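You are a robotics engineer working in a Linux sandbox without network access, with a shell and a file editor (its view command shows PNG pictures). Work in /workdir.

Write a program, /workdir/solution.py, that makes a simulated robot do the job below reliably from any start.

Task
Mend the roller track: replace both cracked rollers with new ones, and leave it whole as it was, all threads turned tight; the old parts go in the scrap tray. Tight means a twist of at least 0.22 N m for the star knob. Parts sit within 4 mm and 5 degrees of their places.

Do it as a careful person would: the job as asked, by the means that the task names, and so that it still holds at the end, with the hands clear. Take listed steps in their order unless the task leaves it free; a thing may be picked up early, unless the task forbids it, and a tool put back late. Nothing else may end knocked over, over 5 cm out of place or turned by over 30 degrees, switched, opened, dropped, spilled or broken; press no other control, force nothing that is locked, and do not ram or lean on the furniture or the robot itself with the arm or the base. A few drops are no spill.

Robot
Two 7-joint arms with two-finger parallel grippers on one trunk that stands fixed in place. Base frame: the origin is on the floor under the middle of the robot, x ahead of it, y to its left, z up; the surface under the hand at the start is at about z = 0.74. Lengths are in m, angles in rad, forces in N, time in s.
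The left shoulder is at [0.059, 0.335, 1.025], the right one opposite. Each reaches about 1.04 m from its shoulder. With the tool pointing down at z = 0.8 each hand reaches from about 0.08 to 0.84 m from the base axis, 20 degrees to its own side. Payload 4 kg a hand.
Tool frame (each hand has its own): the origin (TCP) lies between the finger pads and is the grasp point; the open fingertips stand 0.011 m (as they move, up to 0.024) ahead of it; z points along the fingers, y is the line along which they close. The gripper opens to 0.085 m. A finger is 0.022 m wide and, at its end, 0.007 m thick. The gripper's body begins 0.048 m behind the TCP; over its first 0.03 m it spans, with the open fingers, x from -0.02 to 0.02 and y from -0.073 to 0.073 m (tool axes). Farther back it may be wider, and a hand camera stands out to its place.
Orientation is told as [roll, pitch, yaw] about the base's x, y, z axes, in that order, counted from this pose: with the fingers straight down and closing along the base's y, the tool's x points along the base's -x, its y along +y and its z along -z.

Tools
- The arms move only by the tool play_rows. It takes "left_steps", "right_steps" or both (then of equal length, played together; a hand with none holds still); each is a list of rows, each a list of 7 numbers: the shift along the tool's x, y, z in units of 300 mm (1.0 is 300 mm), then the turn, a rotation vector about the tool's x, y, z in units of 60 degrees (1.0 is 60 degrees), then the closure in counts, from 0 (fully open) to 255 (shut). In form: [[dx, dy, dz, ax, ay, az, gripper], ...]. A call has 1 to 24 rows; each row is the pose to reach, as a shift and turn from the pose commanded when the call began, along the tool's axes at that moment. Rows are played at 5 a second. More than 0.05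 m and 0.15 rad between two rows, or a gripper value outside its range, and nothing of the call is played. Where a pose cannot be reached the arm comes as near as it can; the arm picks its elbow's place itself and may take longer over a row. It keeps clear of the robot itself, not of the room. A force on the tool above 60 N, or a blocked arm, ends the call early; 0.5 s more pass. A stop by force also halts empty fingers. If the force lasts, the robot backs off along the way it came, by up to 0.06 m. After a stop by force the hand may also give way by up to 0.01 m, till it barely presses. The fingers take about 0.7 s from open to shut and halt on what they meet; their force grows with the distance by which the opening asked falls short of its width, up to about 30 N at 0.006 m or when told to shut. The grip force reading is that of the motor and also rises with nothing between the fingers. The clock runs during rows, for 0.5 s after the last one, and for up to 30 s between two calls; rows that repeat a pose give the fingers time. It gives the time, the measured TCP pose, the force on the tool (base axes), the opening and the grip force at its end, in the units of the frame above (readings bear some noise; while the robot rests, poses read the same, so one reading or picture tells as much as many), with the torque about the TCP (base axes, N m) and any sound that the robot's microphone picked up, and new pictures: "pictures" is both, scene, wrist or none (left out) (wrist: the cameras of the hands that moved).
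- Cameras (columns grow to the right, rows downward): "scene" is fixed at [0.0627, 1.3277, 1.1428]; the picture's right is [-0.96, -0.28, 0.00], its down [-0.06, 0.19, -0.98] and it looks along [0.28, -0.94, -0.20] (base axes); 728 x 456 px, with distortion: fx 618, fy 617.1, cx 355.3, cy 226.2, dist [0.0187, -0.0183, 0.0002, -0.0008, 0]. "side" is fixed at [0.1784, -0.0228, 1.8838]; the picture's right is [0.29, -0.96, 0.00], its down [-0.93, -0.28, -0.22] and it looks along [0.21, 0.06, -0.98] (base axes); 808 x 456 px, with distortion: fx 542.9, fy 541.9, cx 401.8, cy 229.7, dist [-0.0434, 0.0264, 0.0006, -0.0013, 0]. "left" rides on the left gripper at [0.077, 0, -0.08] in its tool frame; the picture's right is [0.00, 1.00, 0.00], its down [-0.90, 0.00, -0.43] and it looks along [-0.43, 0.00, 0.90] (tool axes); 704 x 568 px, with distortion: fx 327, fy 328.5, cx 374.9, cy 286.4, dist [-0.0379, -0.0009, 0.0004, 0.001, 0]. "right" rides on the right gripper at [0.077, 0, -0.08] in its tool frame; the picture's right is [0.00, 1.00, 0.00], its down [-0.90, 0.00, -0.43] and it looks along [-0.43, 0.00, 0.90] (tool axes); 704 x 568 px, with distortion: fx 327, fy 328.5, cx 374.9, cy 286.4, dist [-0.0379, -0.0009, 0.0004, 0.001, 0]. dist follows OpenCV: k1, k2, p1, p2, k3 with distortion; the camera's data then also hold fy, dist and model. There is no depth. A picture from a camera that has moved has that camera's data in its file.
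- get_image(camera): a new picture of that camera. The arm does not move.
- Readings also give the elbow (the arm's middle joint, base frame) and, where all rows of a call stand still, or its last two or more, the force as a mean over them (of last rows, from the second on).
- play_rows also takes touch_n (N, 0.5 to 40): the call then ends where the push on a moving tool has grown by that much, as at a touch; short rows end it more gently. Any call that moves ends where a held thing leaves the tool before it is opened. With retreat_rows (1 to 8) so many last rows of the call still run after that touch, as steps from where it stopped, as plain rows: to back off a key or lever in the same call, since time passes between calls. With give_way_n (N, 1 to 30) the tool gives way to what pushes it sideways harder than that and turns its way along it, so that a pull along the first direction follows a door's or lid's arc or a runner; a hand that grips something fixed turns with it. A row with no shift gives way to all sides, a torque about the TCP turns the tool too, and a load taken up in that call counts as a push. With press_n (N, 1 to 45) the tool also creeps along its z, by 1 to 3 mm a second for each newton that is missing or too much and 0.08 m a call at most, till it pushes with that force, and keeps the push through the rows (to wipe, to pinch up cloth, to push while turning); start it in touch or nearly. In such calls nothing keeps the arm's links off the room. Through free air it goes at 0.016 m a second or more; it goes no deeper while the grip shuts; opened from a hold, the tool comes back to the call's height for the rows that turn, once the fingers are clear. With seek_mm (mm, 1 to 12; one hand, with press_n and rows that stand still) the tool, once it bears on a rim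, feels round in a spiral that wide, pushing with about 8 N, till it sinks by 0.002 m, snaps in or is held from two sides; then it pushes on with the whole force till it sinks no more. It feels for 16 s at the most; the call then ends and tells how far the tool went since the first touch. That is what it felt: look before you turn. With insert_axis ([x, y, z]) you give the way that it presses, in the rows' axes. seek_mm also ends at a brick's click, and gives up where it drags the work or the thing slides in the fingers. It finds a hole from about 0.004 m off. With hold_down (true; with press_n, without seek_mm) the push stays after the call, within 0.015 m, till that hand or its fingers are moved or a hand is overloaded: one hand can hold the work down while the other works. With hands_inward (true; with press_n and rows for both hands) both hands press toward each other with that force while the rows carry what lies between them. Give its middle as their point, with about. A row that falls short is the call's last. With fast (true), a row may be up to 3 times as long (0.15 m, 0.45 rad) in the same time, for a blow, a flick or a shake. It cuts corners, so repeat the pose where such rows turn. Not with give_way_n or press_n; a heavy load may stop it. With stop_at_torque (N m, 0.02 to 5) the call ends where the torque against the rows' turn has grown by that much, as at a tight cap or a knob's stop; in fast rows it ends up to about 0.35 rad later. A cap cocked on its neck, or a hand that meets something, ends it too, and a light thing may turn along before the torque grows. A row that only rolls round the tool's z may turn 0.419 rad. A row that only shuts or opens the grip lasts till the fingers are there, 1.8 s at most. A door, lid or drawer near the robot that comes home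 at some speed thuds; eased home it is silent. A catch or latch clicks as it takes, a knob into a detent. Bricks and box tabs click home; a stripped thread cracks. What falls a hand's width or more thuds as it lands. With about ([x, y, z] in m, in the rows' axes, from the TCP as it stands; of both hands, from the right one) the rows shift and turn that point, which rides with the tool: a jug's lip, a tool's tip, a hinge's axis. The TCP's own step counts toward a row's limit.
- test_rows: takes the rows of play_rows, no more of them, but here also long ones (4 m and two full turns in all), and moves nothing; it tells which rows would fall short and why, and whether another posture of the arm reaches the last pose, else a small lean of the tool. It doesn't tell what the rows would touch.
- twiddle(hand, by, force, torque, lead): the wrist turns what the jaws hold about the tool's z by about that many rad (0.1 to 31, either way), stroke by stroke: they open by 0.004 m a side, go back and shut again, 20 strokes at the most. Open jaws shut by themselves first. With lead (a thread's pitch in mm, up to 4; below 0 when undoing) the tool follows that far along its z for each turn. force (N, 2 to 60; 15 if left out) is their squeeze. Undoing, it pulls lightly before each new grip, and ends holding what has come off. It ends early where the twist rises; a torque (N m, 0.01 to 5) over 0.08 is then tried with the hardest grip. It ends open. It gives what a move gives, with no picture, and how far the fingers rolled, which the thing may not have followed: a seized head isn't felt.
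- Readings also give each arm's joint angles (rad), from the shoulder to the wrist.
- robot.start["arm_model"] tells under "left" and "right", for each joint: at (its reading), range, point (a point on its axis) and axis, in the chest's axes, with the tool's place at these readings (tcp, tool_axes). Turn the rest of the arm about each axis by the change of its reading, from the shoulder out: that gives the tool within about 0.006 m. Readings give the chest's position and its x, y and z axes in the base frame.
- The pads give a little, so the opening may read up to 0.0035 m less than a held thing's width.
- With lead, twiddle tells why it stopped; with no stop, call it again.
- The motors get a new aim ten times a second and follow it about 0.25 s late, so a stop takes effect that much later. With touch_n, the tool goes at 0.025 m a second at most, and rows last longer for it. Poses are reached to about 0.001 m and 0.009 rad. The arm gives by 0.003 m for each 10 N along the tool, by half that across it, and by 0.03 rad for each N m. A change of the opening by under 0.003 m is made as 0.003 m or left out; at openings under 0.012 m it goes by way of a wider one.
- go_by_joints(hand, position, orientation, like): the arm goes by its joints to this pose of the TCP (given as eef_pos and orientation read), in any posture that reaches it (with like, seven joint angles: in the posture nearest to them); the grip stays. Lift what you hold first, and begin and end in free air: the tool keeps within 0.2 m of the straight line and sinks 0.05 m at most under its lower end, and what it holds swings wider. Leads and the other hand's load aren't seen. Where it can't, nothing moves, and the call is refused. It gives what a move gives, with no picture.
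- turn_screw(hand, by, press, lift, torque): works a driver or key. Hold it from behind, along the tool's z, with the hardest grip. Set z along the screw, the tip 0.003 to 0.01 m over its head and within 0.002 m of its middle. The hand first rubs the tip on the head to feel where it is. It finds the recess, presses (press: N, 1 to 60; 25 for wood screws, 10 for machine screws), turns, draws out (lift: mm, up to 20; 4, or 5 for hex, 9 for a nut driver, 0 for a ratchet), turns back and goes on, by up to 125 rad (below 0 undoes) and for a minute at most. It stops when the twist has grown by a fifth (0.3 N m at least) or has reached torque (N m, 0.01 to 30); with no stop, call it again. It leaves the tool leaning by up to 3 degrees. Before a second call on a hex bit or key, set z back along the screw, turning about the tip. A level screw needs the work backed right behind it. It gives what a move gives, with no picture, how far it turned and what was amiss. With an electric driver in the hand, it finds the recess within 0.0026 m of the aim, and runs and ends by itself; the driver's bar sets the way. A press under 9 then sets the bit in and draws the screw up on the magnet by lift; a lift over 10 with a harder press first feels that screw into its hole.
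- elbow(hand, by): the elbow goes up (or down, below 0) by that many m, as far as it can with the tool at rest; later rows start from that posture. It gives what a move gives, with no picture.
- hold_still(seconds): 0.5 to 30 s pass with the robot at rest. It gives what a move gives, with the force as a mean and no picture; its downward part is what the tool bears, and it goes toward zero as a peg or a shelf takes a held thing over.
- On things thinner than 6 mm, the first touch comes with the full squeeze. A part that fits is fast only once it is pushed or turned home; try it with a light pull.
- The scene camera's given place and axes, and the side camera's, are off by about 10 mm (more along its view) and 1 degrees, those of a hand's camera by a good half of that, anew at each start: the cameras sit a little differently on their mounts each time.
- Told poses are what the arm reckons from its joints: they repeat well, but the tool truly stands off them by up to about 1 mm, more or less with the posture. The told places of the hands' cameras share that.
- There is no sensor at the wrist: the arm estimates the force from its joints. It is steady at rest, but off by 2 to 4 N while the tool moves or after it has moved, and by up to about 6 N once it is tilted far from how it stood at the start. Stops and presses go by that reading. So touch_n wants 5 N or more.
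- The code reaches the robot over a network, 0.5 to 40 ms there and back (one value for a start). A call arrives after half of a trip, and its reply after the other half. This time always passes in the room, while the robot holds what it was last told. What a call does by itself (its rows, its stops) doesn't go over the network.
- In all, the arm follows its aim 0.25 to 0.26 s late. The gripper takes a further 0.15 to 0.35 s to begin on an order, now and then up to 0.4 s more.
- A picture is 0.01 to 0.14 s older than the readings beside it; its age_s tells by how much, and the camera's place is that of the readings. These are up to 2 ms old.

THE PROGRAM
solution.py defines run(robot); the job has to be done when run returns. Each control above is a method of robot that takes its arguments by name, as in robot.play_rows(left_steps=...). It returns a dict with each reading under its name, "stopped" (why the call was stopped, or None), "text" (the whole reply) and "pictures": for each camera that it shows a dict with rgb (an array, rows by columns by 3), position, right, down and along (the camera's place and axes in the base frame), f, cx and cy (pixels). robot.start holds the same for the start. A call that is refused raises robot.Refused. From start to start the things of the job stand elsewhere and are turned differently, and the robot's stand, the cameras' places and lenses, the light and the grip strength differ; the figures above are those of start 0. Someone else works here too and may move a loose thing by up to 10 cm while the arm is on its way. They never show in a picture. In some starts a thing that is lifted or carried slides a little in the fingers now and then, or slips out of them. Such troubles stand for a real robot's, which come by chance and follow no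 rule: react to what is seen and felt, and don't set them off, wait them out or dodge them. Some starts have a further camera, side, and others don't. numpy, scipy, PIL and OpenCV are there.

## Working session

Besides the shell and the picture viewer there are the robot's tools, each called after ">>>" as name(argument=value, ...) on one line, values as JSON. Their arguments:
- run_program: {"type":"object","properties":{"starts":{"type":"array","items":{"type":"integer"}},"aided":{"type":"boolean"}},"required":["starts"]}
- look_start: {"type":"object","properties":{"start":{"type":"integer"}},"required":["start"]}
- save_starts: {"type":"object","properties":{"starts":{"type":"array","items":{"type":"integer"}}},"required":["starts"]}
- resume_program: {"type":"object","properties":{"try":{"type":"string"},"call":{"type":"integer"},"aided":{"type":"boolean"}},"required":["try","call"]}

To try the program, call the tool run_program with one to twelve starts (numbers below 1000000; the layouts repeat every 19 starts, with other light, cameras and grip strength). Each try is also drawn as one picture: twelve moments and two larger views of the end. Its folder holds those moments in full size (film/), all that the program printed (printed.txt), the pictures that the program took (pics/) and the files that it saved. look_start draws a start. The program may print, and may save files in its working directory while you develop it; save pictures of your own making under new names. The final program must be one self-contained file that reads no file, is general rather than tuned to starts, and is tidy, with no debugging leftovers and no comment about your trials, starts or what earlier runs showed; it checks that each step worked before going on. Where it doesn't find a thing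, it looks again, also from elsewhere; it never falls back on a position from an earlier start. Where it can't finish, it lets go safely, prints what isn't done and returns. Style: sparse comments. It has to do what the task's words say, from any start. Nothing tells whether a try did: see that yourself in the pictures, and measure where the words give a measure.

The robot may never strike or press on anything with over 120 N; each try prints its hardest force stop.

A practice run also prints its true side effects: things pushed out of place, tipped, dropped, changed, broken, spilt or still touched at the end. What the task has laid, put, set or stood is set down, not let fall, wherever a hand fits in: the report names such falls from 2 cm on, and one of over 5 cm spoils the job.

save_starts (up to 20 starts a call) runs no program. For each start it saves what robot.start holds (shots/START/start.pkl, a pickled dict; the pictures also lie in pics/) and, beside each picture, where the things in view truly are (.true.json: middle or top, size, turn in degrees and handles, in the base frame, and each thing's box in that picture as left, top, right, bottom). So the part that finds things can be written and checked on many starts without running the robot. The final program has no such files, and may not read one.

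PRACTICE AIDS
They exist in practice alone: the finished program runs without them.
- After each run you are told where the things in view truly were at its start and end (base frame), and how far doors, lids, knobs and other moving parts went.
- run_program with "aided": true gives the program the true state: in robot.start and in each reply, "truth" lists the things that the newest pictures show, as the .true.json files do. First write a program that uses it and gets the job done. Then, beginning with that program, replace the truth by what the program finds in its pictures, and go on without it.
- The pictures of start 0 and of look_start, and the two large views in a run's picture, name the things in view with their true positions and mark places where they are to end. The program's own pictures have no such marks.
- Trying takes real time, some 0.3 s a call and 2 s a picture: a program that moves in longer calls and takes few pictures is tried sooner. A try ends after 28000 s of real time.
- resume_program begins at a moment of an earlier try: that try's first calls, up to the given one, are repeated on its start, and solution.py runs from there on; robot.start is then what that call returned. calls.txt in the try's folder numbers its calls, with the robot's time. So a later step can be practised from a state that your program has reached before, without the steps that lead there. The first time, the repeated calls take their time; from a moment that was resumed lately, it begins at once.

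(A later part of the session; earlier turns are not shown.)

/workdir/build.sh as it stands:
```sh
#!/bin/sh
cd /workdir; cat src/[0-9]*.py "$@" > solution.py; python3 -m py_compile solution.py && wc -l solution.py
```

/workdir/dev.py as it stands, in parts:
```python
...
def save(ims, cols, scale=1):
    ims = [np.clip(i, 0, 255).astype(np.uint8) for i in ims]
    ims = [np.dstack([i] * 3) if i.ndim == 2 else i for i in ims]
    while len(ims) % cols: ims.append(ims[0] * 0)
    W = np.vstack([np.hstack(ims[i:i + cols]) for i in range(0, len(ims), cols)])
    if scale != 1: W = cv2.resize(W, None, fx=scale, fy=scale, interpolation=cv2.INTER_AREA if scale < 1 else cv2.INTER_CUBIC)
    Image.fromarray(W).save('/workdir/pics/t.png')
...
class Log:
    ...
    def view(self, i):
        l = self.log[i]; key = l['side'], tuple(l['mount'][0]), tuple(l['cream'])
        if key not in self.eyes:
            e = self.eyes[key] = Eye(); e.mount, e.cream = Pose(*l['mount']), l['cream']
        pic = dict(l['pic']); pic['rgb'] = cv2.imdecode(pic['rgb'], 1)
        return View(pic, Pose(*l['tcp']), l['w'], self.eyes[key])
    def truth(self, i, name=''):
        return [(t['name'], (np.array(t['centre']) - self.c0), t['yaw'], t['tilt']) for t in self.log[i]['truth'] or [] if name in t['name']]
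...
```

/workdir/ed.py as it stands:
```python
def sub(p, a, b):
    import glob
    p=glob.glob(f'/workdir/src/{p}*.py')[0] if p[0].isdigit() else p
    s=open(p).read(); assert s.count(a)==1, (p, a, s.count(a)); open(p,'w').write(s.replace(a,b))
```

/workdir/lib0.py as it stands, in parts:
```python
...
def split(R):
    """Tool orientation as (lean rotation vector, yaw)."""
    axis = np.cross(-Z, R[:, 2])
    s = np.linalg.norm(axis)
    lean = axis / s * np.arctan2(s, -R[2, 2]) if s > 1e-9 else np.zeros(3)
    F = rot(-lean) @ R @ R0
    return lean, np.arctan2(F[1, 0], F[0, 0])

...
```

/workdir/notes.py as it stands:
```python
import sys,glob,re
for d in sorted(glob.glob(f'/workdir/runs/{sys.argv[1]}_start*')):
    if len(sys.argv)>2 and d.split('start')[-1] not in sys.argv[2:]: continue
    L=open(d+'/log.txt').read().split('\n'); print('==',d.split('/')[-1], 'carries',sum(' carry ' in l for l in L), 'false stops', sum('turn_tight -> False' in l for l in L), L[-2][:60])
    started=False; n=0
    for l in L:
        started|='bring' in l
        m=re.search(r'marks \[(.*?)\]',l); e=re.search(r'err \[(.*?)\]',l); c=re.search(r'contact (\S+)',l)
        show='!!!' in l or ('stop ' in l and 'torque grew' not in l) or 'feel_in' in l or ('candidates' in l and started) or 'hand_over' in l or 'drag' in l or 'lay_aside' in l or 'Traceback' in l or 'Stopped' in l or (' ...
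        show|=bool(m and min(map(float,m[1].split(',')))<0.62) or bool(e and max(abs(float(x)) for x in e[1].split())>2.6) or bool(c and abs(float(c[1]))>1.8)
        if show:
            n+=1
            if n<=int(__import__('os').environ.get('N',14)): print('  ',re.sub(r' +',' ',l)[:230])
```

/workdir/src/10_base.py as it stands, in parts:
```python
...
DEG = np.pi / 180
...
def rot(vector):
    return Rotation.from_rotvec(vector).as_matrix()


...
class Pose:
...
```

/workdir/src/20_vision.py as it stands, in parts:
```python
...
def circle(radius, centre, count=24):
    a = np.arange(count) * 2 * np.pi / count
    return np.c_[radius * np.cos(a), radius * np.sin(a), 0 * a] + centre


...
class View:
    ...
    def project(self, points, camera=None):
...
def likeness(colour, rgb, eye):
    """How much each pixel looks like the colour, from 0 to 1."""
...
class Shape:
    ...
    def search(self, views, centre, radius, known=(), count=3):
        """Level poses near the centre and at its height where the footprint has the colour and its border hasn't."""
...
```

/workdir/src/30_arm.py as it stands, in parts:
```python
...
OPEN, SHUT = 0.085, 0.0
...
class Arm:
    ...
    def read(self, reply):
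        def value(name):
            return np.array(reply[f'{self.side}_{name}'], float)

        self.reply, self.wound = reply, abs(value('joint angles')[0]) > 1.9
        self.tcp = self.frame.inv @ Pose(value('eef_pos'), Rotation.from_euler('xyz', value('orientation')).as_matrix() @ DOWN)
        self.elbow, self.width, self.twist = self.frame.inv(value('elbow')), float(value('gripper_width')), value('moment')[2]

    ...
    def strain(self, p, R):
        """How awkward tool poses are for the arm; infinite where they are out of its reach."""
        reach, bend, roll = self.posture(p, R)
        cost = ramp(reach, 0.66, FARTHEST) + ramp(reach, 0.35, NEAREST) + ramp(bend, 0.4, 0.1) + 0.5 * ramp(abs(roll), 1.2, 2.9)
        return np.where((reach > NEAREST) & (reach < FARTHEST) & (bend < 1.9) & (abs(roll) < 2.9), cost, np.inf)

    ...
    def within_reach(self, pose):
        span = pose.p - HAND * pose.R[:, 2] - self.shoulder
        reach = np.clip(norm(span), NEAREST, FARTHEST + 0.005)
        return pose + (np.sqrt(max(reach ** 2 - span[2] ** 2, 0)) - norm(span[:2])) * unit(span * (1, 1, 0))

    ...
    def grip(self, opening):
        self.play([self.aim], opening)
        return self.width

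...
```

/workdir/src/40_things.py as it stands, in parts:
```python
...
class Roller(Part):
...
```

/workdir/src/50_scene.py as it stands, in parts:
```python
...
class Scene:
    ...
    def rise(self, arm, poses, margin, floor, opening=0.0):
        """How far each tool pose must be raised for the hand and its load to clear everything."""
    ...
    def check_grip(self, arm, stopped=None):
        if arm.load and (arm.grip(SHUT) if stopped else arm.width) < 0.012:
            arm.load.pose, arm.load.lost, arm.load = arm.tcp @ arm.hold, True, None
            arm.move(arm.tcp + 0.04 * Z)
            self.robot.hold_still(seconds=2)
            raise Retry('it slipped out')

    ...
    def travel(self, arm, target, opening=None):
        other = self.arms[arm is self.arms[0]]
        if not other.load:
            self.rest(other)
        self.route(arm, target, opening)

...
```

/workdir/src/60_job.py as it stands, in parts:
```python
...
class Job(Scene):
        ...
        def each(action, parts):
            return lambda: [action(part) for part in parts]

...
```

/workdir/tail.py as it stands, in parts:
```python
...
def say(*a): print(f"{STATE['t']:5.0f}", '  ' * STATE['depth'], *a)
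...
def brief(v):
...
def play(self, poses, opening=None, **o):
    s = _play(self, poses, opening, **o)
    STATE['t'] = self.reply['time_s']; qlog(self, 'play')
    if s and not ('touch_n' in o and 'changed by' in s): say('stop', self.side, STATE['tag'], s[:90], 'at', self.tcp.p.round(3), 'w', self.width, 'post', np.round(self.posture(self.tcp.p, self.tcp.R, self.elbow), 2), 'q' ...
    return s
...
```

>>> run_program(starts=[104,106,107,124,128], aided=true)

```text
start 104: the program ran to its end; ended at 137 s after 99 calls; force stops 0; side effects: none; picture: runs/023_start104/film.png
truly, at the start (base frame, m): roller middle [0.445, 0.21, 0.782], turned -90.0 degrees; roller middle [0.336, 0.368, 0.76], turned 172.0 degrees; roller middle [0.445, 0.106, 0.782], turned -90.0 degrees; roller middle [0.445, 0.054, 0.782], turned -90.0 degrees; roller middle [0.601, 0.23, 0.755], turned 12.0 degrees; roller middle [0.445, -0.05, 0.782], turned -90.0 degrees; guide rail middle [0.345, 0.08, 0.805], turned -90.0 degrees; guide rail middle [0.545, 0.08, 0.805], turned -90.0 degrees; star knob middle [0.345, 0.08, 0.832], turned -90.0 degrees; star knob middle [0.545, 0.08, 0.832], turned -90.0 degrees; cracked roller middle [0.445, 0.158, 0.782], turned -90.0 degrees; cracked roller middle [0.445, 0.002, 0.782], turned -90.0 degrees; track scrap top [0.445, -0.23, 0.744], turned -90.0 degrees; scrap tray middle [0.445, -0.23, 0.757], turned -90.0 degrees; roller cradle middle [0.37, 0.355, 0.756], turned -94.0 degrees
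truly, at the end (base frame, m): roller middle [0.445, 0.21, 0.782], turned -90.0 degrees; roller middle [0.336, 0.368, 0.76], turned 172.0 degrees; roller middle [0.445, 0.106, 0.782], turned -90.0 degrees; roller middle [0.445, 0.054, 0.782], turned -90.0 degrees; roller middle [0.601, 0.23, 0.755], turned 12.0 degrees; roller middle [0.445, -0.05, 0.782], turned -90.0 degrees; guide rail middle [0.345, 0.08, 0.805], turned -90.0 degrees; guide rail middle [0.545, 0.08, 0.805], turned -90.0 degrees; star knob middle [0.345, 0.08, 0.832], turned -90.0 degrees; star knob middle [0.545, 0.08, 0.832], turned -90.0 degrees; cracked roller middle [0.445, 0.158, 0.782], turned -90.0 degrees; cracked roller middle [0.445, 0.002, 0.782], turned -90.0 degrees; track scrap top [0.445, -0.23, 0.744], turned -90.0 degrees; scrap tray middle [0.445, -0.23, 0.757], turned -90.0 degrees; roller cradle middle [0.37, 0.355, 0.756], turned -94.0 degrees

start 106: the program ran to its end; ended at 116 s after 82 calls; force stops 0; side effects: none; picture: runs/023_start106/film.png
truly, at the start (base frame, m): roller middle [0.545, 0.21, 0.782], turned -90.0 degrees; roller middle [0.558, 0.507, 0.757], turned -28.0 degrees; roller middle [0.545, 0.106, 0.782], turned -90.0 degrees; roller middle [0.545, 0.054, 0.782], turned -90.0 degrees; roller middle [0.61, 0.277, 0.755], turned 84.0 degrees; roller middle [0.545, -0.05, 0.782], turned -90.0 degrees; guide rail middle [0.445, 0.08, 0.805], turned -90.0 degrees; guide rail middle [0.645, 0.08, 0.805], turned -90.0 degrees; star knob middle [0.445, 0.08, 0.832], turned -90.0 degrees; star knob middle [0.645, 0.08, 0.832], turned -90.0 degrees; cracked roller middle [0.545, 0.158, 0.782], turned -90.0 degrees; cracked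 roller middle [0.545, 0.002, 0.782], turned -90.0 degrees; track scrap top [0.545, -0.23, 0.744], turned -90.0 degrees; scrap tray middle [0.545, -0.23, 0.757], turned -90.0 degrees; roller cradle middle [0.588, 0.391, 0.756], turned -78.0 degrees
truly, at the end (base frame, m): roller middle [0.545, 0.21, 0.782], turned -90.0 degrees; roller middle [0.558, 0.507, 0.757], turned -28.0 degrees; roller middle [0.545, 0.106, 0.782], turned -90.0 degrees; roller middle [0.545, 0.054, 0.782], turned -90.0 degrees; roller middle [0.61, 0.277, 0.755], turned 84.0 degrees; roller middle [0.545, -0.05, 0.782], turned -90.0 degrees; guide rail middle [0.445, 0.08, 0.805], turned -90.0 degrees; guide rail middle [0.645, 0.08, 0.805], turned -90.0 degrees; star knob middle [0.445, 0.08, 0.832], turned -90.0 degrees; star knob middle [0.645, 0.08, 0.832], turned -90.0 degrees; cracked roller middle [0.545, 0.158, 0.782], turned -90.0 degrees; cracked roller middle [0.545, 0.002, 0.782], turned -90.0 degrees; track scrap top [0.545, -0.23, 0.744], turned -90.0 degrees; scrap tray middle [0.545, -0.23, 0.757], turned -90.0 degrees; roller cradle middle [0.588, 0.391, 0.756], turned -78.0 degrees

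start 107: the program ran to its end; ended at 115 s after 81 calls; force stops 0; side effects: none; picture: runs/023_start107/film.png
truly, at the start (base frame, m): roller middle [0.495, 0.21, 0.782], turned -90.0 degrees; roller middle [0.477, 0.503, 0.755], turned -81.0 degrees; roller middle [0.495, 0.106, 0.782], turned -90.0 degrees; roller middle [0.495, 0.054, 0.782], turned -90.0 degrees; roller middle [0.544, 0.3, 0.766], turned -78.0 degrees; roller middle [0.495, -0.05, 0.782], turned -90.0 degrees; guide rail middle [0.395, 0.08, 0.805], turned -90.0 degrees; guide rail middle [0.595, 0.08, 0.805], turned -90.0 degrees; star knob middle [0.395, 0.08, 0.832], turned -90.0 degrees; star knob middle [0.595, 0.08, 0.832], turned -90.0 degrees; cracked roller middle [0.495, 0.158, 0.782], turned -90.0 degrees; cracked roller middle [0.495, 0.002, 0.782], turned -90.0 degrees; track scrap top [0.495, -0.23, 0.744], turned -90.0 degrees; scrap tray middle [0.495, -0.23, 0.757], turned -90.0 degrees; roller cradle middle [0.537, 0.331, 0.756], turned -78.0 degrees
truly, at the end (base frame, m): roller middle [0.495, 0.21, 0.782], turned -90.0 degrees; roller middle [0.477, 0.503, 0.755], turned -81.0 degrees; roller middle [0.495, 0.106, 0.782], turned -90.0 degrees; roller middle [0.495, 0.054, 0.782], turned -90.0 degrees; roller middle [0.544, 0.3, 0.766], turned -78.0 degrees; roller middle [0.495, -0.05, 0.782], turned -90.0 degrees; guide rail middle [0.395, 0.08, 0.805], turned -90.0 degrees; guide rail middle [0.595, 0.08, 0.805], turned -90.0 degrees; star knob middle [0.395, 0.08, 0.832], turned -90.0 degrees; star knob middle [0.595, 0.08, 0.832], turned -90.0 degrees; cracked roller middle [0.495, 0.158, 0.782], turned -90.0 degrees; cracked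 roller middle [0.495, 0.002, 0.782], turned -90.0 degrees; track scrap top [0.495, -0.23, 0.744], turned -90.0 degrees; scrap tray middle [0.495, -0.23, 0.757], turned -90.0 degrees; roller cradle middle [0.537, 0.331, 0.756], turned -78.0 degrees

start 124: the program ran to its end; ended at 111 s after 80 calls; force stops 0; side effects: none; picture: runs/023_start124/film.png
truly, at the start (base frame, m): roller middle [0.495, 0.21, 0.782], turned -90.0 degrees; roller middle [0.441, 0.477, 0.758], turned 145.0 degrees; roller middle [0.495, 0.106, 0.782], turned -90.0 degrees; roller middle [0.495, 0.054, 0.782], turned -90.0 degrees; roller middle [0.457, 0.349, 0.766], turned -92.0 degrees; roller middle [0.495, -0.05, 0.782], turned -90.0 degrees; guide rail middle [0.395, 0.08, 0.805], turned -90.0 degrees; guide rail middle [0.595, 0.08, 0.805], turned -90.0 degrees; star knob middle [0.395, 0.08, 0.832], turned -90.0 degrees; star knob middle [0.595, 0.08, 0.832], turned -90.0 degrees; cracked roller middle [0.495, 0.158, 0.782], turned -90.0 degrees; cracked roller middle [0.495, 0.002, 0.782], turned -90.0 degrees; track scrap top [0.495, -0.23, 0.744], turned -90.0 degrees; roller cradle middle [0.458, 0.381, 0.756], turned -92.0 degrees; scrap tray middle [0.495, -0.23, 0.757], turned -90.0 degrees
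truly, at the end (base frame, m): roller middle [0.495, 0.21, 0.782], turned -90.0 degrees; roller middle [0.441, 0.477, 0.758], turned 145.0 degrees; roller middle [0.495, 0.106, 0.782], turned -90.0 degrees; roller middle [0.495, 0.054, 0.782], turned -90.0 degrees; roller middle [0.457, 0.349, 0.766], turned -92.0 degrees; roller middle [0.495, -0.05, 0.782], turned -90.0 degrees; guide rail middle [0.395, 0.08, 0.805], turned -90.0 degrees; guide rail middle [0.595, 0.08, 0.805], turned -90.0 degrees; star knob middle [0.395, 0.08, 0.832], turned -90.0 degrees; star knob middle [0.595, 0.08, 0.832], turned -90.0 degrees; cracked roller middle [0.495, 0.158, 0.782], turned -90.0 degrees; cracked roller middle [0.495, 0.002, 0.782], turned -90.0 degrees; track scrap top [0.495, -0.23, 0.744], turned -90.0 degrees; scrap tray middle [0.495, -0.23, 0.757], turned -90.0 degrees; roller cradle middle [0.458, 0.381, 0.756], turned -92.0 degrees

start 128: the program ran to its end; ended at 118 s after 85 calls; force stops 0; side effects: none; picture: runs/023_start128/film.png
truly, at the start (base frame, m): roller middle [0.395, 0.21, 0.782], turned -90.0 degrees; roller middle [0.262, 0.302, 0.755], turned -78.0 degrees; roller middle [0.395, 0.106, 0.782], turned -90.0 degrees; roller middle [0.395, 0.054, 0.782], turned -90.0 degrees; roller middle [0.32, 0.365, 0.766], turned -87.0 degrees; roller middle [0.395, -0.05, 0.782], turned -90.0 degrees; guide rail middle [0.295, 0.08, 0.805], turned -90.0 degrees; guide rail middle [0.495, 0.08, 0.805], turned -90.0 degrees; star knob middle [0.295, 0.08, 0.832], turned -90.0 degrees; star knob middle [0.495, 0.08, 0.832], turned -90.0 degrees; cracked roller middle [0.395, 0.158, 0.782], turned -90.0 degrees;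 cracked roller middle [0.395, 0.002, 0.782], turned -90.0 degrees; track scrap top [0.395, -0.23, 0.744], turned -90.0 degrees; scrap tray middle [0.395, -0.23, 0.757], turned -90.0 degrees; roller cradle middle [0.318, 0.397, 0.756], turned -87.0 degrees; leaflet middle [0.685, 0.154, 0.873], turned -85.0 degrees
truly, at the end (base frame, m): roller middle [0.395, 0.21, 0.782], turned -90.0 degrees; roller middle [0.262, 0.302, 0.755], turned -78.0 degrees; roller middle [0.395, 0.106, 0.782], turned -90.0 degrees; roller middle [0.395, 0.054, 0.782], turned -90.0 degrees; roller middle [0.32, 0.365, 0.766], turned -87.0 degrees; roller middle [0.395, -0.05, 0.782], turned -90.0 degrees; guide rail middle [0.295, 0.08, 0.805], turned -90.0 degrees; guide rail middle [0.495, 0.08, 0.805], turned -90.0 degrees; star knob middle [0.295, 0.08, 0.832], turned -90.0 degrees; star knob middle [0.495, 0.08, 0.832], turned -90.0 degrees; cracked roller middle [0.395, 0.158, 0.782], turned -90.0 degrees; cracked roller middle [0.395, 0.002, 0.782], turned -90.0 degrees; track scrap top [0.395, -0.23, 0.744], turned -90.0 degrees; scrap tray middle [0.395, -0.23, 0.757], turned -90.0 degrees; roller cradle middle [0.318, 0.397, 0.756], turned -87.0 degrees
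```

```bash
cd /workdir && for d in runs/023_start*; do echo $d; grep -E "unwind|located|stop|!!!|fixture" $d/log.txt | cut -c1-170; done; cat > qs.py <<'EOF'
import sys,glob,re,numpy as np
np.set_printoptions(suppress=True,linewidth=200)
for d in sorted(glob.glob(f'/workdir/runs/{sys.argv[1]}_start*')):
    Q=np.array([[float(x) for x in re.search(r'q \[(.*?)\]',l)[1].split()] for l in open(d+'/q.txt')][3:]); print(d[-8:],Q.min(0).round(1),Q.max(0).round(1))
EOF
python3 qs.py 023
```

```text
runs/023_start104
    7  unwind
   49  fixture <Cradle [-75 275   0] yaw -3.6> True
   61  located <new roller [-109  288   20] yaw 81.8 tilt 0.1> marks [0.94, 0.96] err [-0.2 -0.1  0. ] true yaw 172.0 tilt 0 picture 12
   95  located <new roller [156 150  15] yaw -77.8 tilt 0.1> marks [0.8, 0.74] err [ 0.1  0.  -0.3] true yaw 12.0 tilt 0 picture 22
  137  fixture <Tray [  -1 -310    0] yaw -0.1> True
runs/023_start106
    7  unwind
   51  fixture <Cradle [ 43 310   0] yaw 12.1> True
   62  located <new roller [ 66 197  15] yaw -6.1 tilt 0.1> marks [0.96, 0.68] err [ 0.8 -0.1  0.3] true yaw 84.0 tilt 165 picture 12
   77  located <new roller [ 14 427  17] yaw 62.5 tilt 1.7> marks [0.97, 0.97] err [0.9 0.1 0.2] true yaw -28.0 tilt 2 picture 16
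  116  fixture <Tray [  -1 -310    0] yaw -0.2> True
runs/023_start107
    7  unwind
   52  fixture <Cradle [ 42 251   0] yaw 11.7> True
   63  located <new roller [ 48 220  26] yaw 11.7 tilt 0.0> marks [0.97, 0.97] err [-0.5 -0.2  0.2] true yaw -78.0 tilt 0 picture 12
   76  located <new roller [-18 422  15] yaw 9.3 tilt 0.1> marks [0.9, 0.97] err [-0.4 -0.9  0.2] true yaw -81.0 tilt 0 picture 16
  115  fixture <Tray [   0 -309    0] yaw -0.0> True
runs/023_start124
    7  unwind
   51  fixture <Cradle [-36 301   0] yaw -1.3> True
   62  located <new roller [-37 268  26] yaw -1.7 tilt 0.1> marks [0.97, 0.97] err [ 0.8 -0.7 -0.3] true yaw -92.0 tilt 0 picture 12
   74  located <new roller [-54 396  19] yaw 54.8 tilt 2.1> marks [0.93, 0.97] err [-0.1 -0.6  0.7] true yaw 145.0 tilt 3 picture 16
  111  fixture <Tray [   0 -309    0] yaw -0.1> True
runs/023_start128
    7  unwind
   55  fixture <Cradle [-77 318   0] yaw 3.5> True
   67  located <new roller [-133  221   15] yaw 12.4 tilt 0.0> marks [0.97, 0.94] err [ 0.  -0.6 -0.1] true yaw -78.0 tilt 0 picture 14
   79  located <new roller [-75 285  26] yaw 3.4 tilt 0.0> marks [0.97, 0.97] err [-0.   0.2 -0.1] true yaw -87.0 tilt 0 picture 18
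  118  fixture <Tray [   0 -308    0] yaw -0.1> True
start104 [-0.4  0.1 -0.7  0.8 -0.6  0.5 -2.4] [1.1 1.  0.8 2.3 0.4 1.5 2.3]
start106 [-0.3  0.3 -0.7  0.8 -0.6  0.6 -2. ] [1.3 1.  0.8 2.  0.5 1.6 2.5]
start107 [-0.3  0.3 -0.4  0.8 -0.6  0.6 -2.2] [1.2 1.  0.7 2.1 0.2 1.5 2.5]
start124 [-0.1  0.3 -0.6  0.7 -0.5  0.6 -2.2] [1.2 1.  0.7 2.1 0.4 1.6 2.4]
start128 [-0.2 -0.  -0.8  1.  -0.4  0.5 -2.4] [1.4 0.9 0.7 2.3 0.4 1.4 2.2]
```

```bash
cd /workdir && python3 - <<'EOF'
from ed import sub
sub('60',"""        self.cracked += [rollers[k] for k in sorted(order[:2])]
""","""        self.cracked += [rollers[k] for k in sorted(order[:2])]
        self.sound += [rollers[k] for k in sorted(order[2:])]
        for roller in self.cracked:
            roller.name = 'cracked roller'
""")
sub('60',"Roller(seat, 'cracked roller') for seat","Roller(seat, 'roller') for seat")
sub('60',"self.cracked, self.spares = [], []","self.cracked, self.sound, self.spares = [], [], []")
sub('60',"""                ('put the rails back',""","""                ('check the other rollers', each(self.fit, self.sound)),
                ('put the rails back',""")
EOF
cat > x_stress.py <<'EOF'

# ---- development: drops on purpose
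CHANCE = dict(Knob=0.6, Rail=0.5, Roller=0.35)
_lower, _bring = Job.lower, Job.bring
def bring(self, part, *a, **k):
    self.doom = self.rng.random() < CHANCE[type(part).__name__]
    return _bring(self, part, *a, **k)
def lower(self, arm, goal):
    if self.doom:
        self.doom, rng, part = False, self.rng, arm.load
        path = arm.path(goal @ arm.hold.inv); pose = path[rng.choice([0, rng.integers(len(path)), rng.integers(len(path)), -1])]
        side = rng.choice([-1, 1]); roll = 0 if isinstance(part, Roller) else rng.choice([0, 55, 65, 75]) * DEG
        base = pose + side * rng.uniform(0.02, 0.04) * pose.R[:, 1]
        options = [base @ Pose(R=rot(s * roll * axis)) for s in (-1, 1) for axis in ([X, Y] if isinstance(part, Knob) else [X])]
        options = [o + self.rise(arm, [o], 0.016, 0.03, 0.06)[0] * Z for o in options]
        ok = [o for o in options if np.isfinite(arm.strain(o.p, o.R))]
        pose = ok[rng.integers(len(ok))] if ok else base + self.rise(arm, [base], 0.016, 0.03, 0.06)[0] * Z
        pose = arm.within_reach(pose)
        self.travel(arm, pose)
        say('DROP', part.name, 'at', brief(arm.tcp @ arm.hold), 'roll', round(roll / DEG) if ok else 0)
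        arm.play([pose + side * 0.004 * k * Y * 0 for k in range(3)], 0.06); arm.grip(SHUT)
        self.check_grip(arm)
    return _lower(self, arm, goal)
Job.lower, Job.bring = lower, bring
_init2 = Job.__init__
def init2(self, robot):
    _init2(self, robot); self.rng = np.random.default_rng(int(abs(robot.start['left_eef_pos'][0]) * 1e4)); self.doom = False
Job.__init__ = init2
EOF
sed -i "s/show='!!!' in l/show='DROP' in l or 'unwind' in l or '!!!' in l/" notes.py
./build.sh tail.py x_stress.py
```

```text
1419 solution.py
```

>>> run_program(starts=[21,22,100,101,102,103,105,108], aided=true)

```text
start 21: the program ran to its end; ended at 531 s after 304 calls; force stops 0; side effects: none; picture: runs/024_start21/film.png
truly, at the start (base frame, m): roller middle [0.395, 0.16, 0.782], turned -90.0 degrees; roller middle [0.438, 0.429, 0.758], turned -40.0 degrees; roller middle [0.395, 0.056, 0.782], turned -90.0 degrees; roller middle [0.395, 0.004, 0.782], turned -90.0 degrees; roller middle [0.436, 0.237, 0.755], turned 83.0 degrees; roller middle [0.395, -0.1, 0.782], turned -90.0 degrees; guide rail middle [0.295, 0.03, 0.805], turned -90.0 degrees; guide rail middle [0.495, 0.03, 0.805], turned -90.0 degrees; star knob middle [0.295, 0.03, 0.832], turned -90.0 degrees; star knob middle [0.495, 0.03, 0.832], turned -90.0 degrees; cracked roller middle [0.395, 0.108, 0.782], turned -90.0 degrees; cracked roller middle [0.395, -0.048, 0.782], turned -90.0 degrees; track scrap top [0.395, -0.28, 0.744], turned -90.0 degrees; roller cradle middle [0.456, 0.318, 0.756], turned -93.0 degrees; leaflet middle [0.679, -0.032, 0.873], turned -99.0 degrees; scrap tray middle [0.395, -0.28, 0.757], turned -90.0 degrees
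truly, at the end (base frame, m): roller middle [0.395, 0.16, 0.782], turned -90.0 degrees; roller middle [0.438, 0.429, 0.758], turned -40.0 degrees; roller middle [0.395, 0.056, 0.782], turned -90.0 degrees; roller middle [0.395, 0.004, 0.782], turned -90.0 degrees; roller middle [0.436, 0.237, 0.755], turned 83.0 degrees; roller middle [0.395, -0.1, 0.782], turned -90.0 degrees; guide rail middle [0.295, 0.03, 0.805], turned -90.0 degrees; guide rail middle [0.495, 0.03, 0.805], turned -90.0 degrees; star knob middle [0.295, 0.03, 0.832], turned -90.0 degrees; star knob middle [0.573, -0.252, 0.754], turned -37.0 degrees; cracked roller middle [0.395, 0.108, 0.782], turned -90.0 degrees; cracked roller middle [0.395, -0.048, 0.782], turned -90.0 degrees; track scrap top [0.395, -0.28, 0.744], turned -90.0 degrees; scrap tray middle [0.395, -0.28, 0.757], turned -90.0 degrees; roller cradle middle [0.456, 0.318, 0.756], turned -93.0 degrees
Stopped: the star knob was not found. Not done: take the knobs off; take the rails off; put the cracked rollers in the scrap tray; fit the new rollers; check the other rollers; put the rails back; turn the knobs tight.

start 22: the program ran to its end; ended at 1337 s after 1077 calls; force stops 0; side effects: none; picture: runs/024_start22/film.png
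truly, at the start (base frame, m): roller middle [0.545, 0.16, 0.782], turned -90.0 degrees; roller middle [0.613, 0.415, 0.755], turned 90.0 degrees; roller middle [0.545, 0.056, 0.782], turned -90.0 degrees; roller middle [0.545, 0.004, 0.782], turned -90.0 degrees; roller middle [0.691, 0.176, 0.755], turned -177.0 degrees; roller middle [0.545, -0.1, 0.782], turned -90.0 degrees; guide rail middle [0.445, 0.03, 0.805], turned -90.0 degrees; guide rail middle [0.645, 0.03, 0.805], turned -90.0 degrees; star knob middle [0.445, 0.03, 0.832], turned -90.0 degrees; star knob middle [0.645, 0.03, 0.832], turned -90.0 degrees; cracked roller middle [0.545, 0.108, 0.782], turned -90.0 degrees; cracked roller middle [0.545, -0.048, 0.782], turned -90.0 degrees; track scrap top [0.545, -0.28, 0.744], turned -90.0 degrees; scrap tray middle [0.545, -0.28, 0.757], turned -90.0 degrees; roller cradle middle [0.545, 0.33, 0.756], turned -90.0 degrees
truly, at the end (base frame, m): roller middle [0.545, 0.16, 0.782], turned -90.0 degrees; roller middle [0.631, 0.45, 0.755], turned 90.0 degrees; roller middle [0.545, 0.056, 0.782], turned -90.0 degrees; roller middle [0.545, 0.004, 0.782], turned -90.0 degrees; roller middle [0.691, 0.176, 0.755], turned -177.0 degrees; roller middle [0.545, -0.1, 0.782], turned -90.0 degrees; guide rail middle [0.632, 0.531, 0.753], turned 0.0 degrees; guide rail middle [0.649, -0.431, 0.753], turned -165.0 degrees; star knob middle [0.429, -0.409, 0.754], turned -120.0 degrees; star knob middle [0.43, 0.452, 0.754], turned 150.0 degrees; cracked roller middle [0.545, -0.256, 0.759], turned -90.0 degrees; cracked roller middle [0.546, -0.304, 0.759], turned -90.0 degrees; track scrap top [0.545, -0.28, 0.744], turned -90.0 degrees; scrap tray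 middle [0.545, -0.28, 0.757], turned -90.0 degrees; roller cradle middle [0.545, 0.33, 0.756], turned -90.0 degrees
Stopped: the new roller could not be placed. Not done: fit the new rollers; check the other rollers; put the rails back; turn the knobs tight.

start 100: the program ran to its end; ended at 752 s after 396 calls; force stops 0; side effects: none; picture: runs/024_start100/film.png
truly, at the start (base frame, m): roller middle [0.545, 0.06, 0.782], turned -90.0 degrees; roller middle [0.535, 0.351, 0.758], turned -114.0 degrees; roller middle [0.545, -0.044, 0.782], turned -90.0 degrees; roller middle [0.545, -0.096, 0.782], turned -90.0 degrees; roller middle [0.575, 0.214, 0.766], turned -66.0 degrees; roller middle [0.545, -0.2, 0.782], turned -90.0 degrees; guide rail middle [0.445, -0.07, 0.805], turned -90.0 degrees; guide rail middle [0.645, -0.07, 0.805], turned -90.0 degrees; star knob middle [0.445, -0.07, 0.832], turned -90.0 degrees; star knob middle [0.645, -0.07, 0.832], turned -90.0 degrees; cracked roller middle [0.545, 0.008, 0.782], turned -90.0 degrees; cracked roller middle [0.545, -0.148, 0.782], turned -90.0 degrees; track scrap top [0.545, -0.38, 0.744], turned -90.0 degrees; scrap tray middle [0.545, -0.38, 0.757], turned -90.0 degrees; roller cradle middle [0.562, 0.243, 0.756], turned -66.0 degrees
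truly, at the end (base frame, m): roller middle [0.545, 0.06, 0.782], turned -90.0 degrees; roller middle [0.535, 0.351, 0.758], turned -114.0 degrees; roller middle [0.545, -0.043, 0.782], turned -90.0 degrees; roller middle [0.543, -0.096, 0.782], turned -90.0 degrees; roller middle [0.575, 0.214, 0.766], turned -66.0 degrees; roller middle [0.545, -0.2, 0.782], turned -90.0 degrees; guide rail middle [0.445, -0.07, 0.805], turned -90.0 degrees; guide rail middle [0.645, -0.07, 0.805], turned -90.0 degrees; star knob middle [0.568, -0.069, 0.794], turned 15.0 degrees; star knob middle [0.59, -0.271, 0.754], turned -180.0 degrees; cracked roller middle [0.545, 0.008, 0.782], turned -90.0 degrees; cracked roller middle [0.545, -0.148, 0.782], turned -90.0 degrees; track scrap top [0.545, -0.38, 0.744], turned -90.0 degrees; scrap tray middle [0.545, -0.38, 0.757], turned -90.0 degrees; roller cradle middle [0.562, 0.243, 0.756], turned -66.0 degrees
Stopped: the star knob could not be placed. Not done: take the knobs off; take the rails off; put the cracked rollers in the scrap tray; fit the new rollers; check the other rollers; put the rails back; turn the knobs tight.

start 101: the program ran to its end; ended at 2163 s after 1565 calls; force stops 0; side effects: none; picture: runs/024_start101/film.png
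truly, at the start (base frame, m): roller middle [0.495, 0.11, 0.782], turned -90.0 degrees; roller middle [0.565, 0.404, 0.758], turned -33.0 degrees; roller middle [0.495, 0.006, 0.782], turned -90.0 degrees; roller middle [0.495, -0.046, 0.782], turned -90.0 degrees; roller middle [0.477, 0.179, 0.755], turned -86.0 degrees; roller middle [0.495, -0.15, 0.782], turned -90.0 degrees; guide rail middle [0.395, -0.02, 0.805], turned -90.0 degrees; guide rail middle [0.595, -0.02, 0.805], turned -90.0 degrees; star knob middle [0.395, -0.02, 0.832], turned -90.0 degrees; star knob middle [0.595, -0.02, 0.832], turned -90.0 degrees; cracked roller middle [0.495, 0.058, 0.782], turned -90.0 degrees; cracked roller middle [0.495, -0.098, 0.782], turned -90.0 degrees; track scrap top [0.495, -0.33, 0.744], turned -90.0 degrees; roller cradle middle [0.526, 0.302, 0.756], turned -92.0 degrees; scrap tray middle [0.495, -0.33, 0.757], turned -90.0 degrees; leaflet middle [0.815, 0.053, 0.873], turned -79.0 degrees
truly, at the end (base frame, m): roller middle [0.495, 0.11, 0.782], turned -90.0 degrees; roller middle [0.496, -0.099, 0.782], turned -90.0 degrees; roller middle [0.495, 0.006, 0.782], turned -90.0 degrees; roller middle [0.495, -0.045, 0.782], turned -90.0 degrees; roller middle [0.495, 0.058, 0.782], turned 90.0 degrees; roller middle [0.495, -0.15, 0.782], turned -90.0 degrees; guide rail middle [0.395, -0.02, 0.805], turned -90.0 degrees; guide rail middle [0.595, -0.02, 0.805], turned -90.0 degrees; star knob middle [0.395, -0.02, 0.832], turned -152.0 degrees; star knob middle [0.618, 0.46, 0.754], turned -30.0 degrees; cracked roller middle [0.495, -0.354, 0.759], turned -90.0 degrees; cracked roller middle [0.495, -0.306, 0.759], turned -90.0 degrees; track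 scrap top [0.495, -0.33, 0.744], turned -90.0 degrees; scrap tray middle [0.495, -0.33, 0.757], turned -90.0 degrees; roller cradle middle [0.526, 0.302, 0.756], turned -92.0 degrees
Stopped: the star knob could not be placed. Not done: turn the knobs tight.

start 102: the program ran to its end; ended at 1676 s after 1335 calls; force stops 0; side effects: none; picture: runs/024_start102/film.png
truly, at the start (base frame, m): roller middle [0.395, 0.11, 0.782], turned -90.0 degrees; roller middle [0.437, 0.385, 0.758], turned 173.0 degrees; roller middle [0.395, 0.006, 0.782], turned -90.0 degrees; roller middle [0.395, -0.046, 0.782], turned -90.0 degrees; roller middle [0.388, 0.243, 0.766], turned -108.0 degrees; roller middle [0.395, -0.15, 0.782], turned -90.0 degrees; guide rail middle [0.295, -0.02, 0.805], turned -90.0 degrees; guide rail middle [0.495, -0.02, 0.805], turned -90.0 degrees; star knob middle [0.295, -0.02, 0.832], turned -90.0 degrees; star knob middle [0.495, -0.02, 0.832], turned -90.0 degrees; cracked roller middle [0.395, 0.058, 0.782], turned -90.0 degrees; cracked roller middle [0.395, -0.098, 0.782], turned -90.0 degrees; track scrap top [0.395, -0.33, 0.744], turned -90.0 degrees; roller cradle middle [0.398, 0.273, 0.756], turned -108.0 degrees; scrap tray middle [0.395, -0.33, 0.757], turned -90.0 degrees; leaflet middle [0.678, -0.113, 0.873], turned -82.0 degrees
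truly, at the end (base frame, m): roller middle [0.395, 0.11, 0.782], turned -90.0 degrees; roller middle [0.396, 0.058, 0.782], turned 90.0 degrees; roller middle [0.395, 0.006, 0.782], turned -90.0 degrees; roller middle [0.395, -0.046, 0.782], turned -90.0 degrees; roller middle [0.396, -0.098, 0.782], turned -90.0 degrees; roller middle [0.395, -0.15, 0.782], turned -90.0 degrees; guide rail middle [0.295, -0.02, 0.805], turned -90.0 degrees; guide rail middle [0.495, -0.02, 0.805], turned -90.0 degrees; star knob middle [0.622, -0.478, 0.754], turned -120.0 degrees; star knob middle [0.589, -0.341, 0.756], turned -120.0 degrees; cracked roller middle [0.407, -0.305, 0.759], turned -89.0 degrees; cracked roller middle [0.408, -0.382, 0.759], turned -90.0 degrees; track scrap top [0.394, -0.33, 0.744], turned -90.0 degrees; scrap tray middle [0.394, -0.33, 0.757], turned -90.0 degrees; roller cradle middle [0.398, 0.273, 0.756], turned -108.0 degrees
Stopped: the star knob could not be placed. Not done: turn the knobs tight.

start 103: the program ran to its end; ended at 1296 s after 747 calls; force stops 0; side effects: none; picture: runs/024_start103/film.png
truly, at the start (base frame, m): roller middle [0.495, 0.21, 0.782], turned -90.0 degrees; roller middle [0.476, 0.507, 0.755], turned 68.0 degrees; roller middle [0.495, 0.106, 0.782], turned -90.0 degrees; roller middle [0.495, 0.054, 0.782], turned -90.0 degrees; roller middle [0.521, 0.289, 0.755], turned 93.0 degrees; roller middle [0.495, -0.05, 0.782], turned -90.0 degrees; guide rail middle [0.395, 0.08, 0.805], turned -90.0 degrees; guide rail middle [0.595, 0.08, 0.805], turned -90.0 degrees; star knob middle [0.395, 0.08, 0.832], turned -90.0 degrees; star knob middle [0.595, 0.08, 0.832],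 turned -90.0 degrees; cracked roller middle [0.495, 0.158, 0.782], turned -90.0 degrees; cracked roller middle [0.495, 0.002, 0.782], turned -90.0 degrees; track scrap top [0.495, -0.23, 0.744], turned -90.0 degrees; scrap tray middle [0.495, -0.23, 0.757], turned -90.0 degrees; roller cradle middle [0.474, 0.365, 0.756], turned -86.0 degrees
truly, at the end (base frame, m): roller middle [0.495, 0.21, 0.782], turned -90.0 degrees; roller middle [0.476, 0.507, 0.755], turned 68.0 degrees; roller middle [0.495, 0.106, 0.782], turned -90.0 degrees; roller middle [0.495, 0.054, 0.782], turned -90.0 degrees; roller middle [0.521, 0.289, 0.755], turned 93.0 degrees; roller middle [0.495, -0.05, 0.782], turned -90.0 degrees; guide rail middle [0.395, 0.08, 0.805], turned -90.0 degrees; guide rail middle [0.595, 0.08, 0.805], turned -90.0 degrees; star knob middle [0.574, -0.115, 0.758], turned -55.0 degrees; star knob middle [0.643, 0.107, 0.758], turned -137.0 degrees; cracked roller middle [0.495, 0.158, 0.782], turned -90.0 degrees; cracked roller middle [0.495, 0.002, 0.782], turned -90.0 degrees; track scrap top [0.495, -0.23, 0.744], turned -90.0 degrees; scrap tray middle [0.495, -0.23, 0.757], turned -90.0 degrees; roller cradle middle [0.474, 0.365, 0.756], turned -86.0 degrees
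Stopped: the star knob was not found. Not done: take the knobs off; take the rails off; put the cracked rollers in the scrap tray; fit the new rollers; check the other rollers; put the rails back; turn the knobs tight.

start 105: the program ran to its end; ended at 1518 s after 994 calls; force stops 0; side effects: none; picture: runs/024_start105/film.png
truly, at the start (base frame, m): roller middle [0.495, 0.21, 0.782], turned -90.0 degrees; roller middle [0.441, 0.476, 0.758], turned 145.0 degrees; roller middle [0.495, 0.106, 0.782], turned -90.0 degrees; roller middle [0.495, 0.054, 0.782], turned -90.0 degrees; roller middle [0.458, 0.348, 0.766], turned -92.0 degrees; roller middle [0.495, -0.05, 0.782], turned -90.0 degrees; guide rail middle [0.395, 0.08, 0.805], turned -90.0 degrees; guide rail middle [0.595, 0.08, 0.805], turned -90.0 degrees; star knob middle [0.395, 0.08, 0.832], turned -90.0 degrees; star knob middle [0.595, 0.08, 0.832], turned -90.0 degrees; cracked roller middle [0.495, 0.158, 0.782], turned -90.0 degrees; cracked roller middle [0.495, 0.002, 0.782], turned -90.0 degrees; track scrap top [0.495, -0.23, 0.744], turned -90.0 degrees; scrap tray middle [0.495, -0.23, 0.757], turned -90.0 degrees; roller cradle middle [0.459, 0.38, 0.756], turned -92.0 degrees; leaflet middle [0.796, -0.018, 0.873], turned -82.0 degrees
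truly, at the end (base frame, m): roller middle [0.495, 0.211, 0.782], turned -90.0 degrees; roller middle [0.496, 0.158, 0.782], turned 90.0 degrees; roller middle [0.495, 0.106, 0.782], turned -90.0 degrees; roller middle [0.495, 0.054, 0.782], turned -90.0 degrees; roller middle [0.495, 0.002, 0.782], turned -90.0 degrees; roller middle [0.495, -0.05, 0.782], turned -90.0 degrees; guide rail middle [0.395, 0.08, 0.805], turned -90.0 degrees; guide rail middle [0.595, 0.08, 0.805], turned -90.0 degrees; star knob middle [0.395, 0.08, 0.832], turned 95.0 degrees; star knob middle [0.595, 0.08, 0.832], turned 70.0 degrees; cracked roller middle [0.495, -0.249, 0.759], turned -90.0 degrees; cracked roller middle [0.495, -0.205, 0.759], turned -90.0 degrees; track scrap top [0.495, -0.23, 0.744], turned -90.0 degrees; scrap tray middle [0.495, -0.23, 0.757], turned -90.0 degrees; roller cradle middle [0.459, 0.381, 0.756], turned -92.0 degrees

start 108: the program ran to its end; ended at 968 s after 682 calls; force stops 0; side effects: track rail is still touched; picture: runs/024_start108/film.png
truly, at the start (base frame, m): roller middle [0.495, 0.16, 0.782], turned -90.0 degrees; roller middle [0.389, 0.406, 0.755], turned 58.0 degrees; roller middle [0.495, 0.056, 0.782], turned -90.0 degrees; roller middle [0.495, 0.004, 0.782], turned -90.0 degrees; roller middle [0.422, 0.257, 0.766], turned -93.0 degrees; roller middle [0.495, -0.1, 0.782], turned -90.0 degrees; guide rail middle [0.395, 0.03, 0.805], turned -90.0 degrees; guide rail middle [0.595, 0.03, 0.805], turned -90.0 degrees; star knob middle [0.395, 0.03, 0.832], turned -90.0 degrees; star knob middle [0.595, 0.03, 0.832], turned -90.0 degrees; cracked roller middle [0.495, 0.108, 0.782],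 turned -90.0 degrees; cracked roller middle [0.495, -0.048, 0.782], turned -90.0 degrees; track scrap top [0.495, -0.28, 0.744], turned -90.0 degrees; roller cradle middle [0.424, 0.289, 0.756], turned -93.0 degrees; scrap tray middle [0.495, -0.28, 0.757], turned -90.0 degrees
truly, at the end (base frame, m): roller middle [0.495, 0.16, 0.782], turned -90.0 degrees; roller middle [0.495, 0.108, 0.782], turned 90.0 degrees; roller middle [0.495, 0.056, 0.782], turned -90.0 degrees; roller middle [0.495, 0.004, 0.782], turned -90.0 degrees; roller middle [0.495, -0.048, 0.782], turned -90.0 degrees; roller middle [0.495, -0.1, 0.782], turned -90.0 degrees; guide rail middle [0.302, -0.031, 0.765], turned -155.0 degrees; guide rail middle [0.621, 0.49, 0.753], turned 0.0 degrees; star knob middle [0.701, -0.37, 0.754], turned -60.0 degrees; star knob middle [0.683, -0.235, 0.754], turned 106.0 degrees; cracked roller middle [0.495, -0.254, 0.759], turned -90.0 degrees; cracked roller middle [0.496, -0.304, 0.759], turned -90.0 degrees; track scrap top [0.495, -0.28, 0.744], turned -90.0 degrees; scrap tray middle [0.495, -0.28, 0.757], turned -90.0 degrees; roller cradle middle [0.424, 0.289, 0.756], turned -93.0 degrees
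Stopped: the rail was not found. Not done: put the rails back; turn the knobs tight.
```

```bash
cd /workdir; N=16 python3 notes.py 024 21 22 100 103 | cut -c1-200
```

```text
== 024_start100 carries 7 false stops 0   752  END 703 s real
    256 candidates -> 
    266 candidates -> 
    384 DROP star knob at [-76 27 122] roll 65
    390 !!! carry Retry it slipped out picture 33
    404 candidates -> [(0.81, [59, 1, 55], 122), (0.38, [62, 0, 19], 54), (0.33, [-71, -46, 73], 70), (0.32, [-73, -3, 63], 85)]
    413 candidates -> [(0.51, [60, -1, 50], 3), (0.38, [67, -1, 67], 123), (0.36, [-7, -37, 75], 10)]
    413 located <star knob [59 1 55] yaw 14.8 tilt 124.4> marks [0.51, 0.75] err [ 0.1 -0.3 0.3] true yaw 82.0 tilt 125 picture 37
    413 drag <star knob [59 1 55] yaw 14.8 tilt 124.4>
    436 candidates -> [(0.5, [51, -1, 57], 74), (0.38, [-7, -37, 74], 11)]
    436 drag <star knob [51 1 55] yaw -1.8 tilt 125.6>
    460 candidates -> [(0.62, [39, 0, 57], 129), (0.38, [-18, -40, 71], 131), (0.32, [17, -5, 24], 115)]
    460 located <star knob [39 0 57] yaw -39.2 tilt 128.8> marks [0.71, 0.59] err [ 3.8 -0.8 3.2] true yaw 17.0 tilt 125 picture 41
    481 !!! take Retry the grasp missed picture 42
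    493 candidates -> [(0.46, [46, -5, 59], 51)]
    502 candidates -> [(0.44, [44, -3, 48], 11), (0.38, [48, 0, 66], 92)]
    511 candidates -> [(0.44, [43, -2, 56], 104)]
== 024_start103 carries 4 false stops 0  1296  END 1375 s real
    239 DROP star knob at [156 84 124] roll 55
    244 !!! carry Retry it slipped out picture 27
    256 candidates -> [(0.44, [-50, 101, 64], 12), (0.37, [133, -9, 63], 58)]
    266 candidates -> 
    275 candidates -> [(0.44, [135, -2, 11], 60)]
    284 candidates -> 
    294 candidates -> [(0.36, [137, 140, 71], 60), (0.36, [133, 101, 64], 111), (0.31, [137, 64, 70], 61)]
    304 candidates -> [(0.32, [95, 247, 14], 59)]
    313 candidates -> 
    322 candidates -> 
    338 candidates -> [(0.41, [-69, -1, 63], 61), (0.34, [-69, -42, 67], 175), (0.33, [-72, -102, 65], 108)]
    353 candidates -> 
    362 candidates -> 
    371 candidates -> 
    382 candidates -> [(0.34, [-65, 62, 75], 67)]
    392 candidates -> [(0.31, [-60, -48, 64], 60)]
== 024_start21 carries 2 false stops 0   531  END 513 s real
    7 unwind
    253 DROP star knob at [ 177 -283 107] roll 0
    258 !!! carry Retry it slipped out picture 27
    267 candidates -> [(0.36, [133, -144, 65], 63), (0.33, [136, -51, 71], 61)]
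    276 candidates -> 
    286 candidates -> 
    296 candidates -> [(0.4, [135, -138, 66], 58), (0.39, [136, -19, 67], 58), (0.38, [130, -115, 57], 112)]
    307 candidates -> [(0.34, [149, -260, 23], 118)]
    316 candidates -> [(0.31, [135, -119, 58], 46)]
    325 candidates -> 
    335 candidates -> [(0.39, [196, -300, 69], 57)]
    345 candidates -> 
    356 candidates -> [(0.37, [-70, -17, 69], 73), (0.31, [-90, -163, 22], 106)]
    368 candidates -> 
    378 candidates -> [(0.31, [-215, -181, 23], 115)]
    389 candidates -> [(0.32, [171, -292, 19], 10)]
== 024_start22 carries 18 false stops 0  1335  END 1190 s real
    62 located <new roller [146 146 15] yaw -87.4 tilt 0.1> marks [0.61, 0.75] err [-0.3 -0.3 -0.3] true yaw -177.0 tilt 0 picture 16
    500 DROP rail at [-116 0 121] roll 65
    668 stop left route new roller out of reach at [ 0.002 -0.05 0.133] w 0.0292 post [ 0.62 1.92 -0.08] q [ 1.13 1.43 1.91 1.18 1.57 -1.94 -3.06]
    670 stop left route new roller out of reach at [ 0.001 -0.051 0.137] w 0.0292 post [ 0.62 1.86 -0.08] q [ 1.14 1.38 1.83 1.18 1.65 -1.88 -3.06]
    671 unwind
    673 stop left unwind out of reach at [-0. -0.053 0.148] w 0.0292 post [ 0.62 1.87 -0.08] q [ 1.14 1.36 1.83 1.16 1.66 -1.89 -3.06]
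    674 stop left route new roller out of reach at [-0.001 -0.051 0.155] w 0.0292 post [ 0.63 1.91 -0.08] q [ 1.13 1.37 1.87 1.15 1.64 -1.93 -3.06]
    674 !!! route Retry the hand did not get there picture 67
    674 lay_aside left
    724 stop left route new roller out of reach at [ 0.003 -0.051 0.127] w 0.0292 post [ 0.62 1.91 -0.08] q [ 1.13 1.44 1.9 1.17 1.57 -1.93 -3.06]
    727 stop left route new roller out of reach at [ 0.003 -0.051 0.135] w 0.0292 post [ 0.62 1.88 -0.08] q [ 1.13 1.4 1.85 1.16 1.62 -1.9 -3.06]
    728 unwind
    729 stop left unwind out of reach at [ 0.002 -0.051 0.144] w 0.0292 post [ 0.62 1.87 -0.08] q [ 1.13 1.37 1.83 1.16 1.66 -1.89 -3.06]
    730 stop left route new roller out of reach at [ 0.002 -0.051 0.152] w 0.0292 post [ 0.63 1.9 -0.08] q [ 1.13 1.37 1.86 1.15 1.64 -1.92 -3.06]
    731 !!! route Retry the hand did not get there picture 71
    731 lay_aside left
```

```bash
cd /workdir && cat > t16.py <<'EOF'
exec(open('/workdir/dev.py').read())
run,s,name=sys.argv[1],int(sys.argv[2]),sys.argv[3]; L=Log(run,s); ims=[]
for i in map(int,sys.argv[4:]):
    v=L.view(i); im=(255*(v.rgb/255)**.7).astype(np.uint8).copy()
    for t in L.truth(i,name):
        uv=v.project(t[1]); cv2.circle(im,tuple(uv.astype(int).tolist()),36,(0,255,0),1)
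    print(i,L.log[i]['tag'],[(t[1]*1000).round().tolist()+[t[2],t[3]] for t in L.truth(i,name)],v.eye.cream)
    ims+=[im[:520],255*likeness({'knob':'black','rail':'blue','roller':'cream'}[name],v.rgb,v.eye)[:520]]
save(ims,4,0.56)
EOF
python3 t16.py 024 21 knob 27 28 29 30 33 34
```

```text
27 locate star knob [[-100.0, 0.0, 92.0, -90.0, 0], [178.0, -282.0, 14.0, -37.0, 0]] [180.86 189.68 181.67]
28 locate star knob [[-100.0, 0.0, 92.0, -90.0, 0], [178.0, -282.0, 14.0, -37.0, 0]] [180.86 189.68 181.67]
29 locate star knob [[-100.0, 0.0, 92.0, -90.0, 0], [178.0, -282.0, 14.0, -37.0, 0]] [180.86 189.68 181.67]
30 locate star knob [[-100.0, 0.0, 92.0, -90.0, 0], [178.0, -282.0, 14.0, -37.0, 0]] [180.86 189.68 181.67]
33 locate star knob [[-100.0, 0.0, 92.0, -90.0, 0], [178.0, -282.0, 14.0, -37.0, 0]] [180.86 189.68 181.67]
34 locate star knob [[-100.0, 0.0, 92.0, -90.0, 0], [178.0, -282.0, 14.0, -37.0, 0]] [180.86 189.68 181.67]
```

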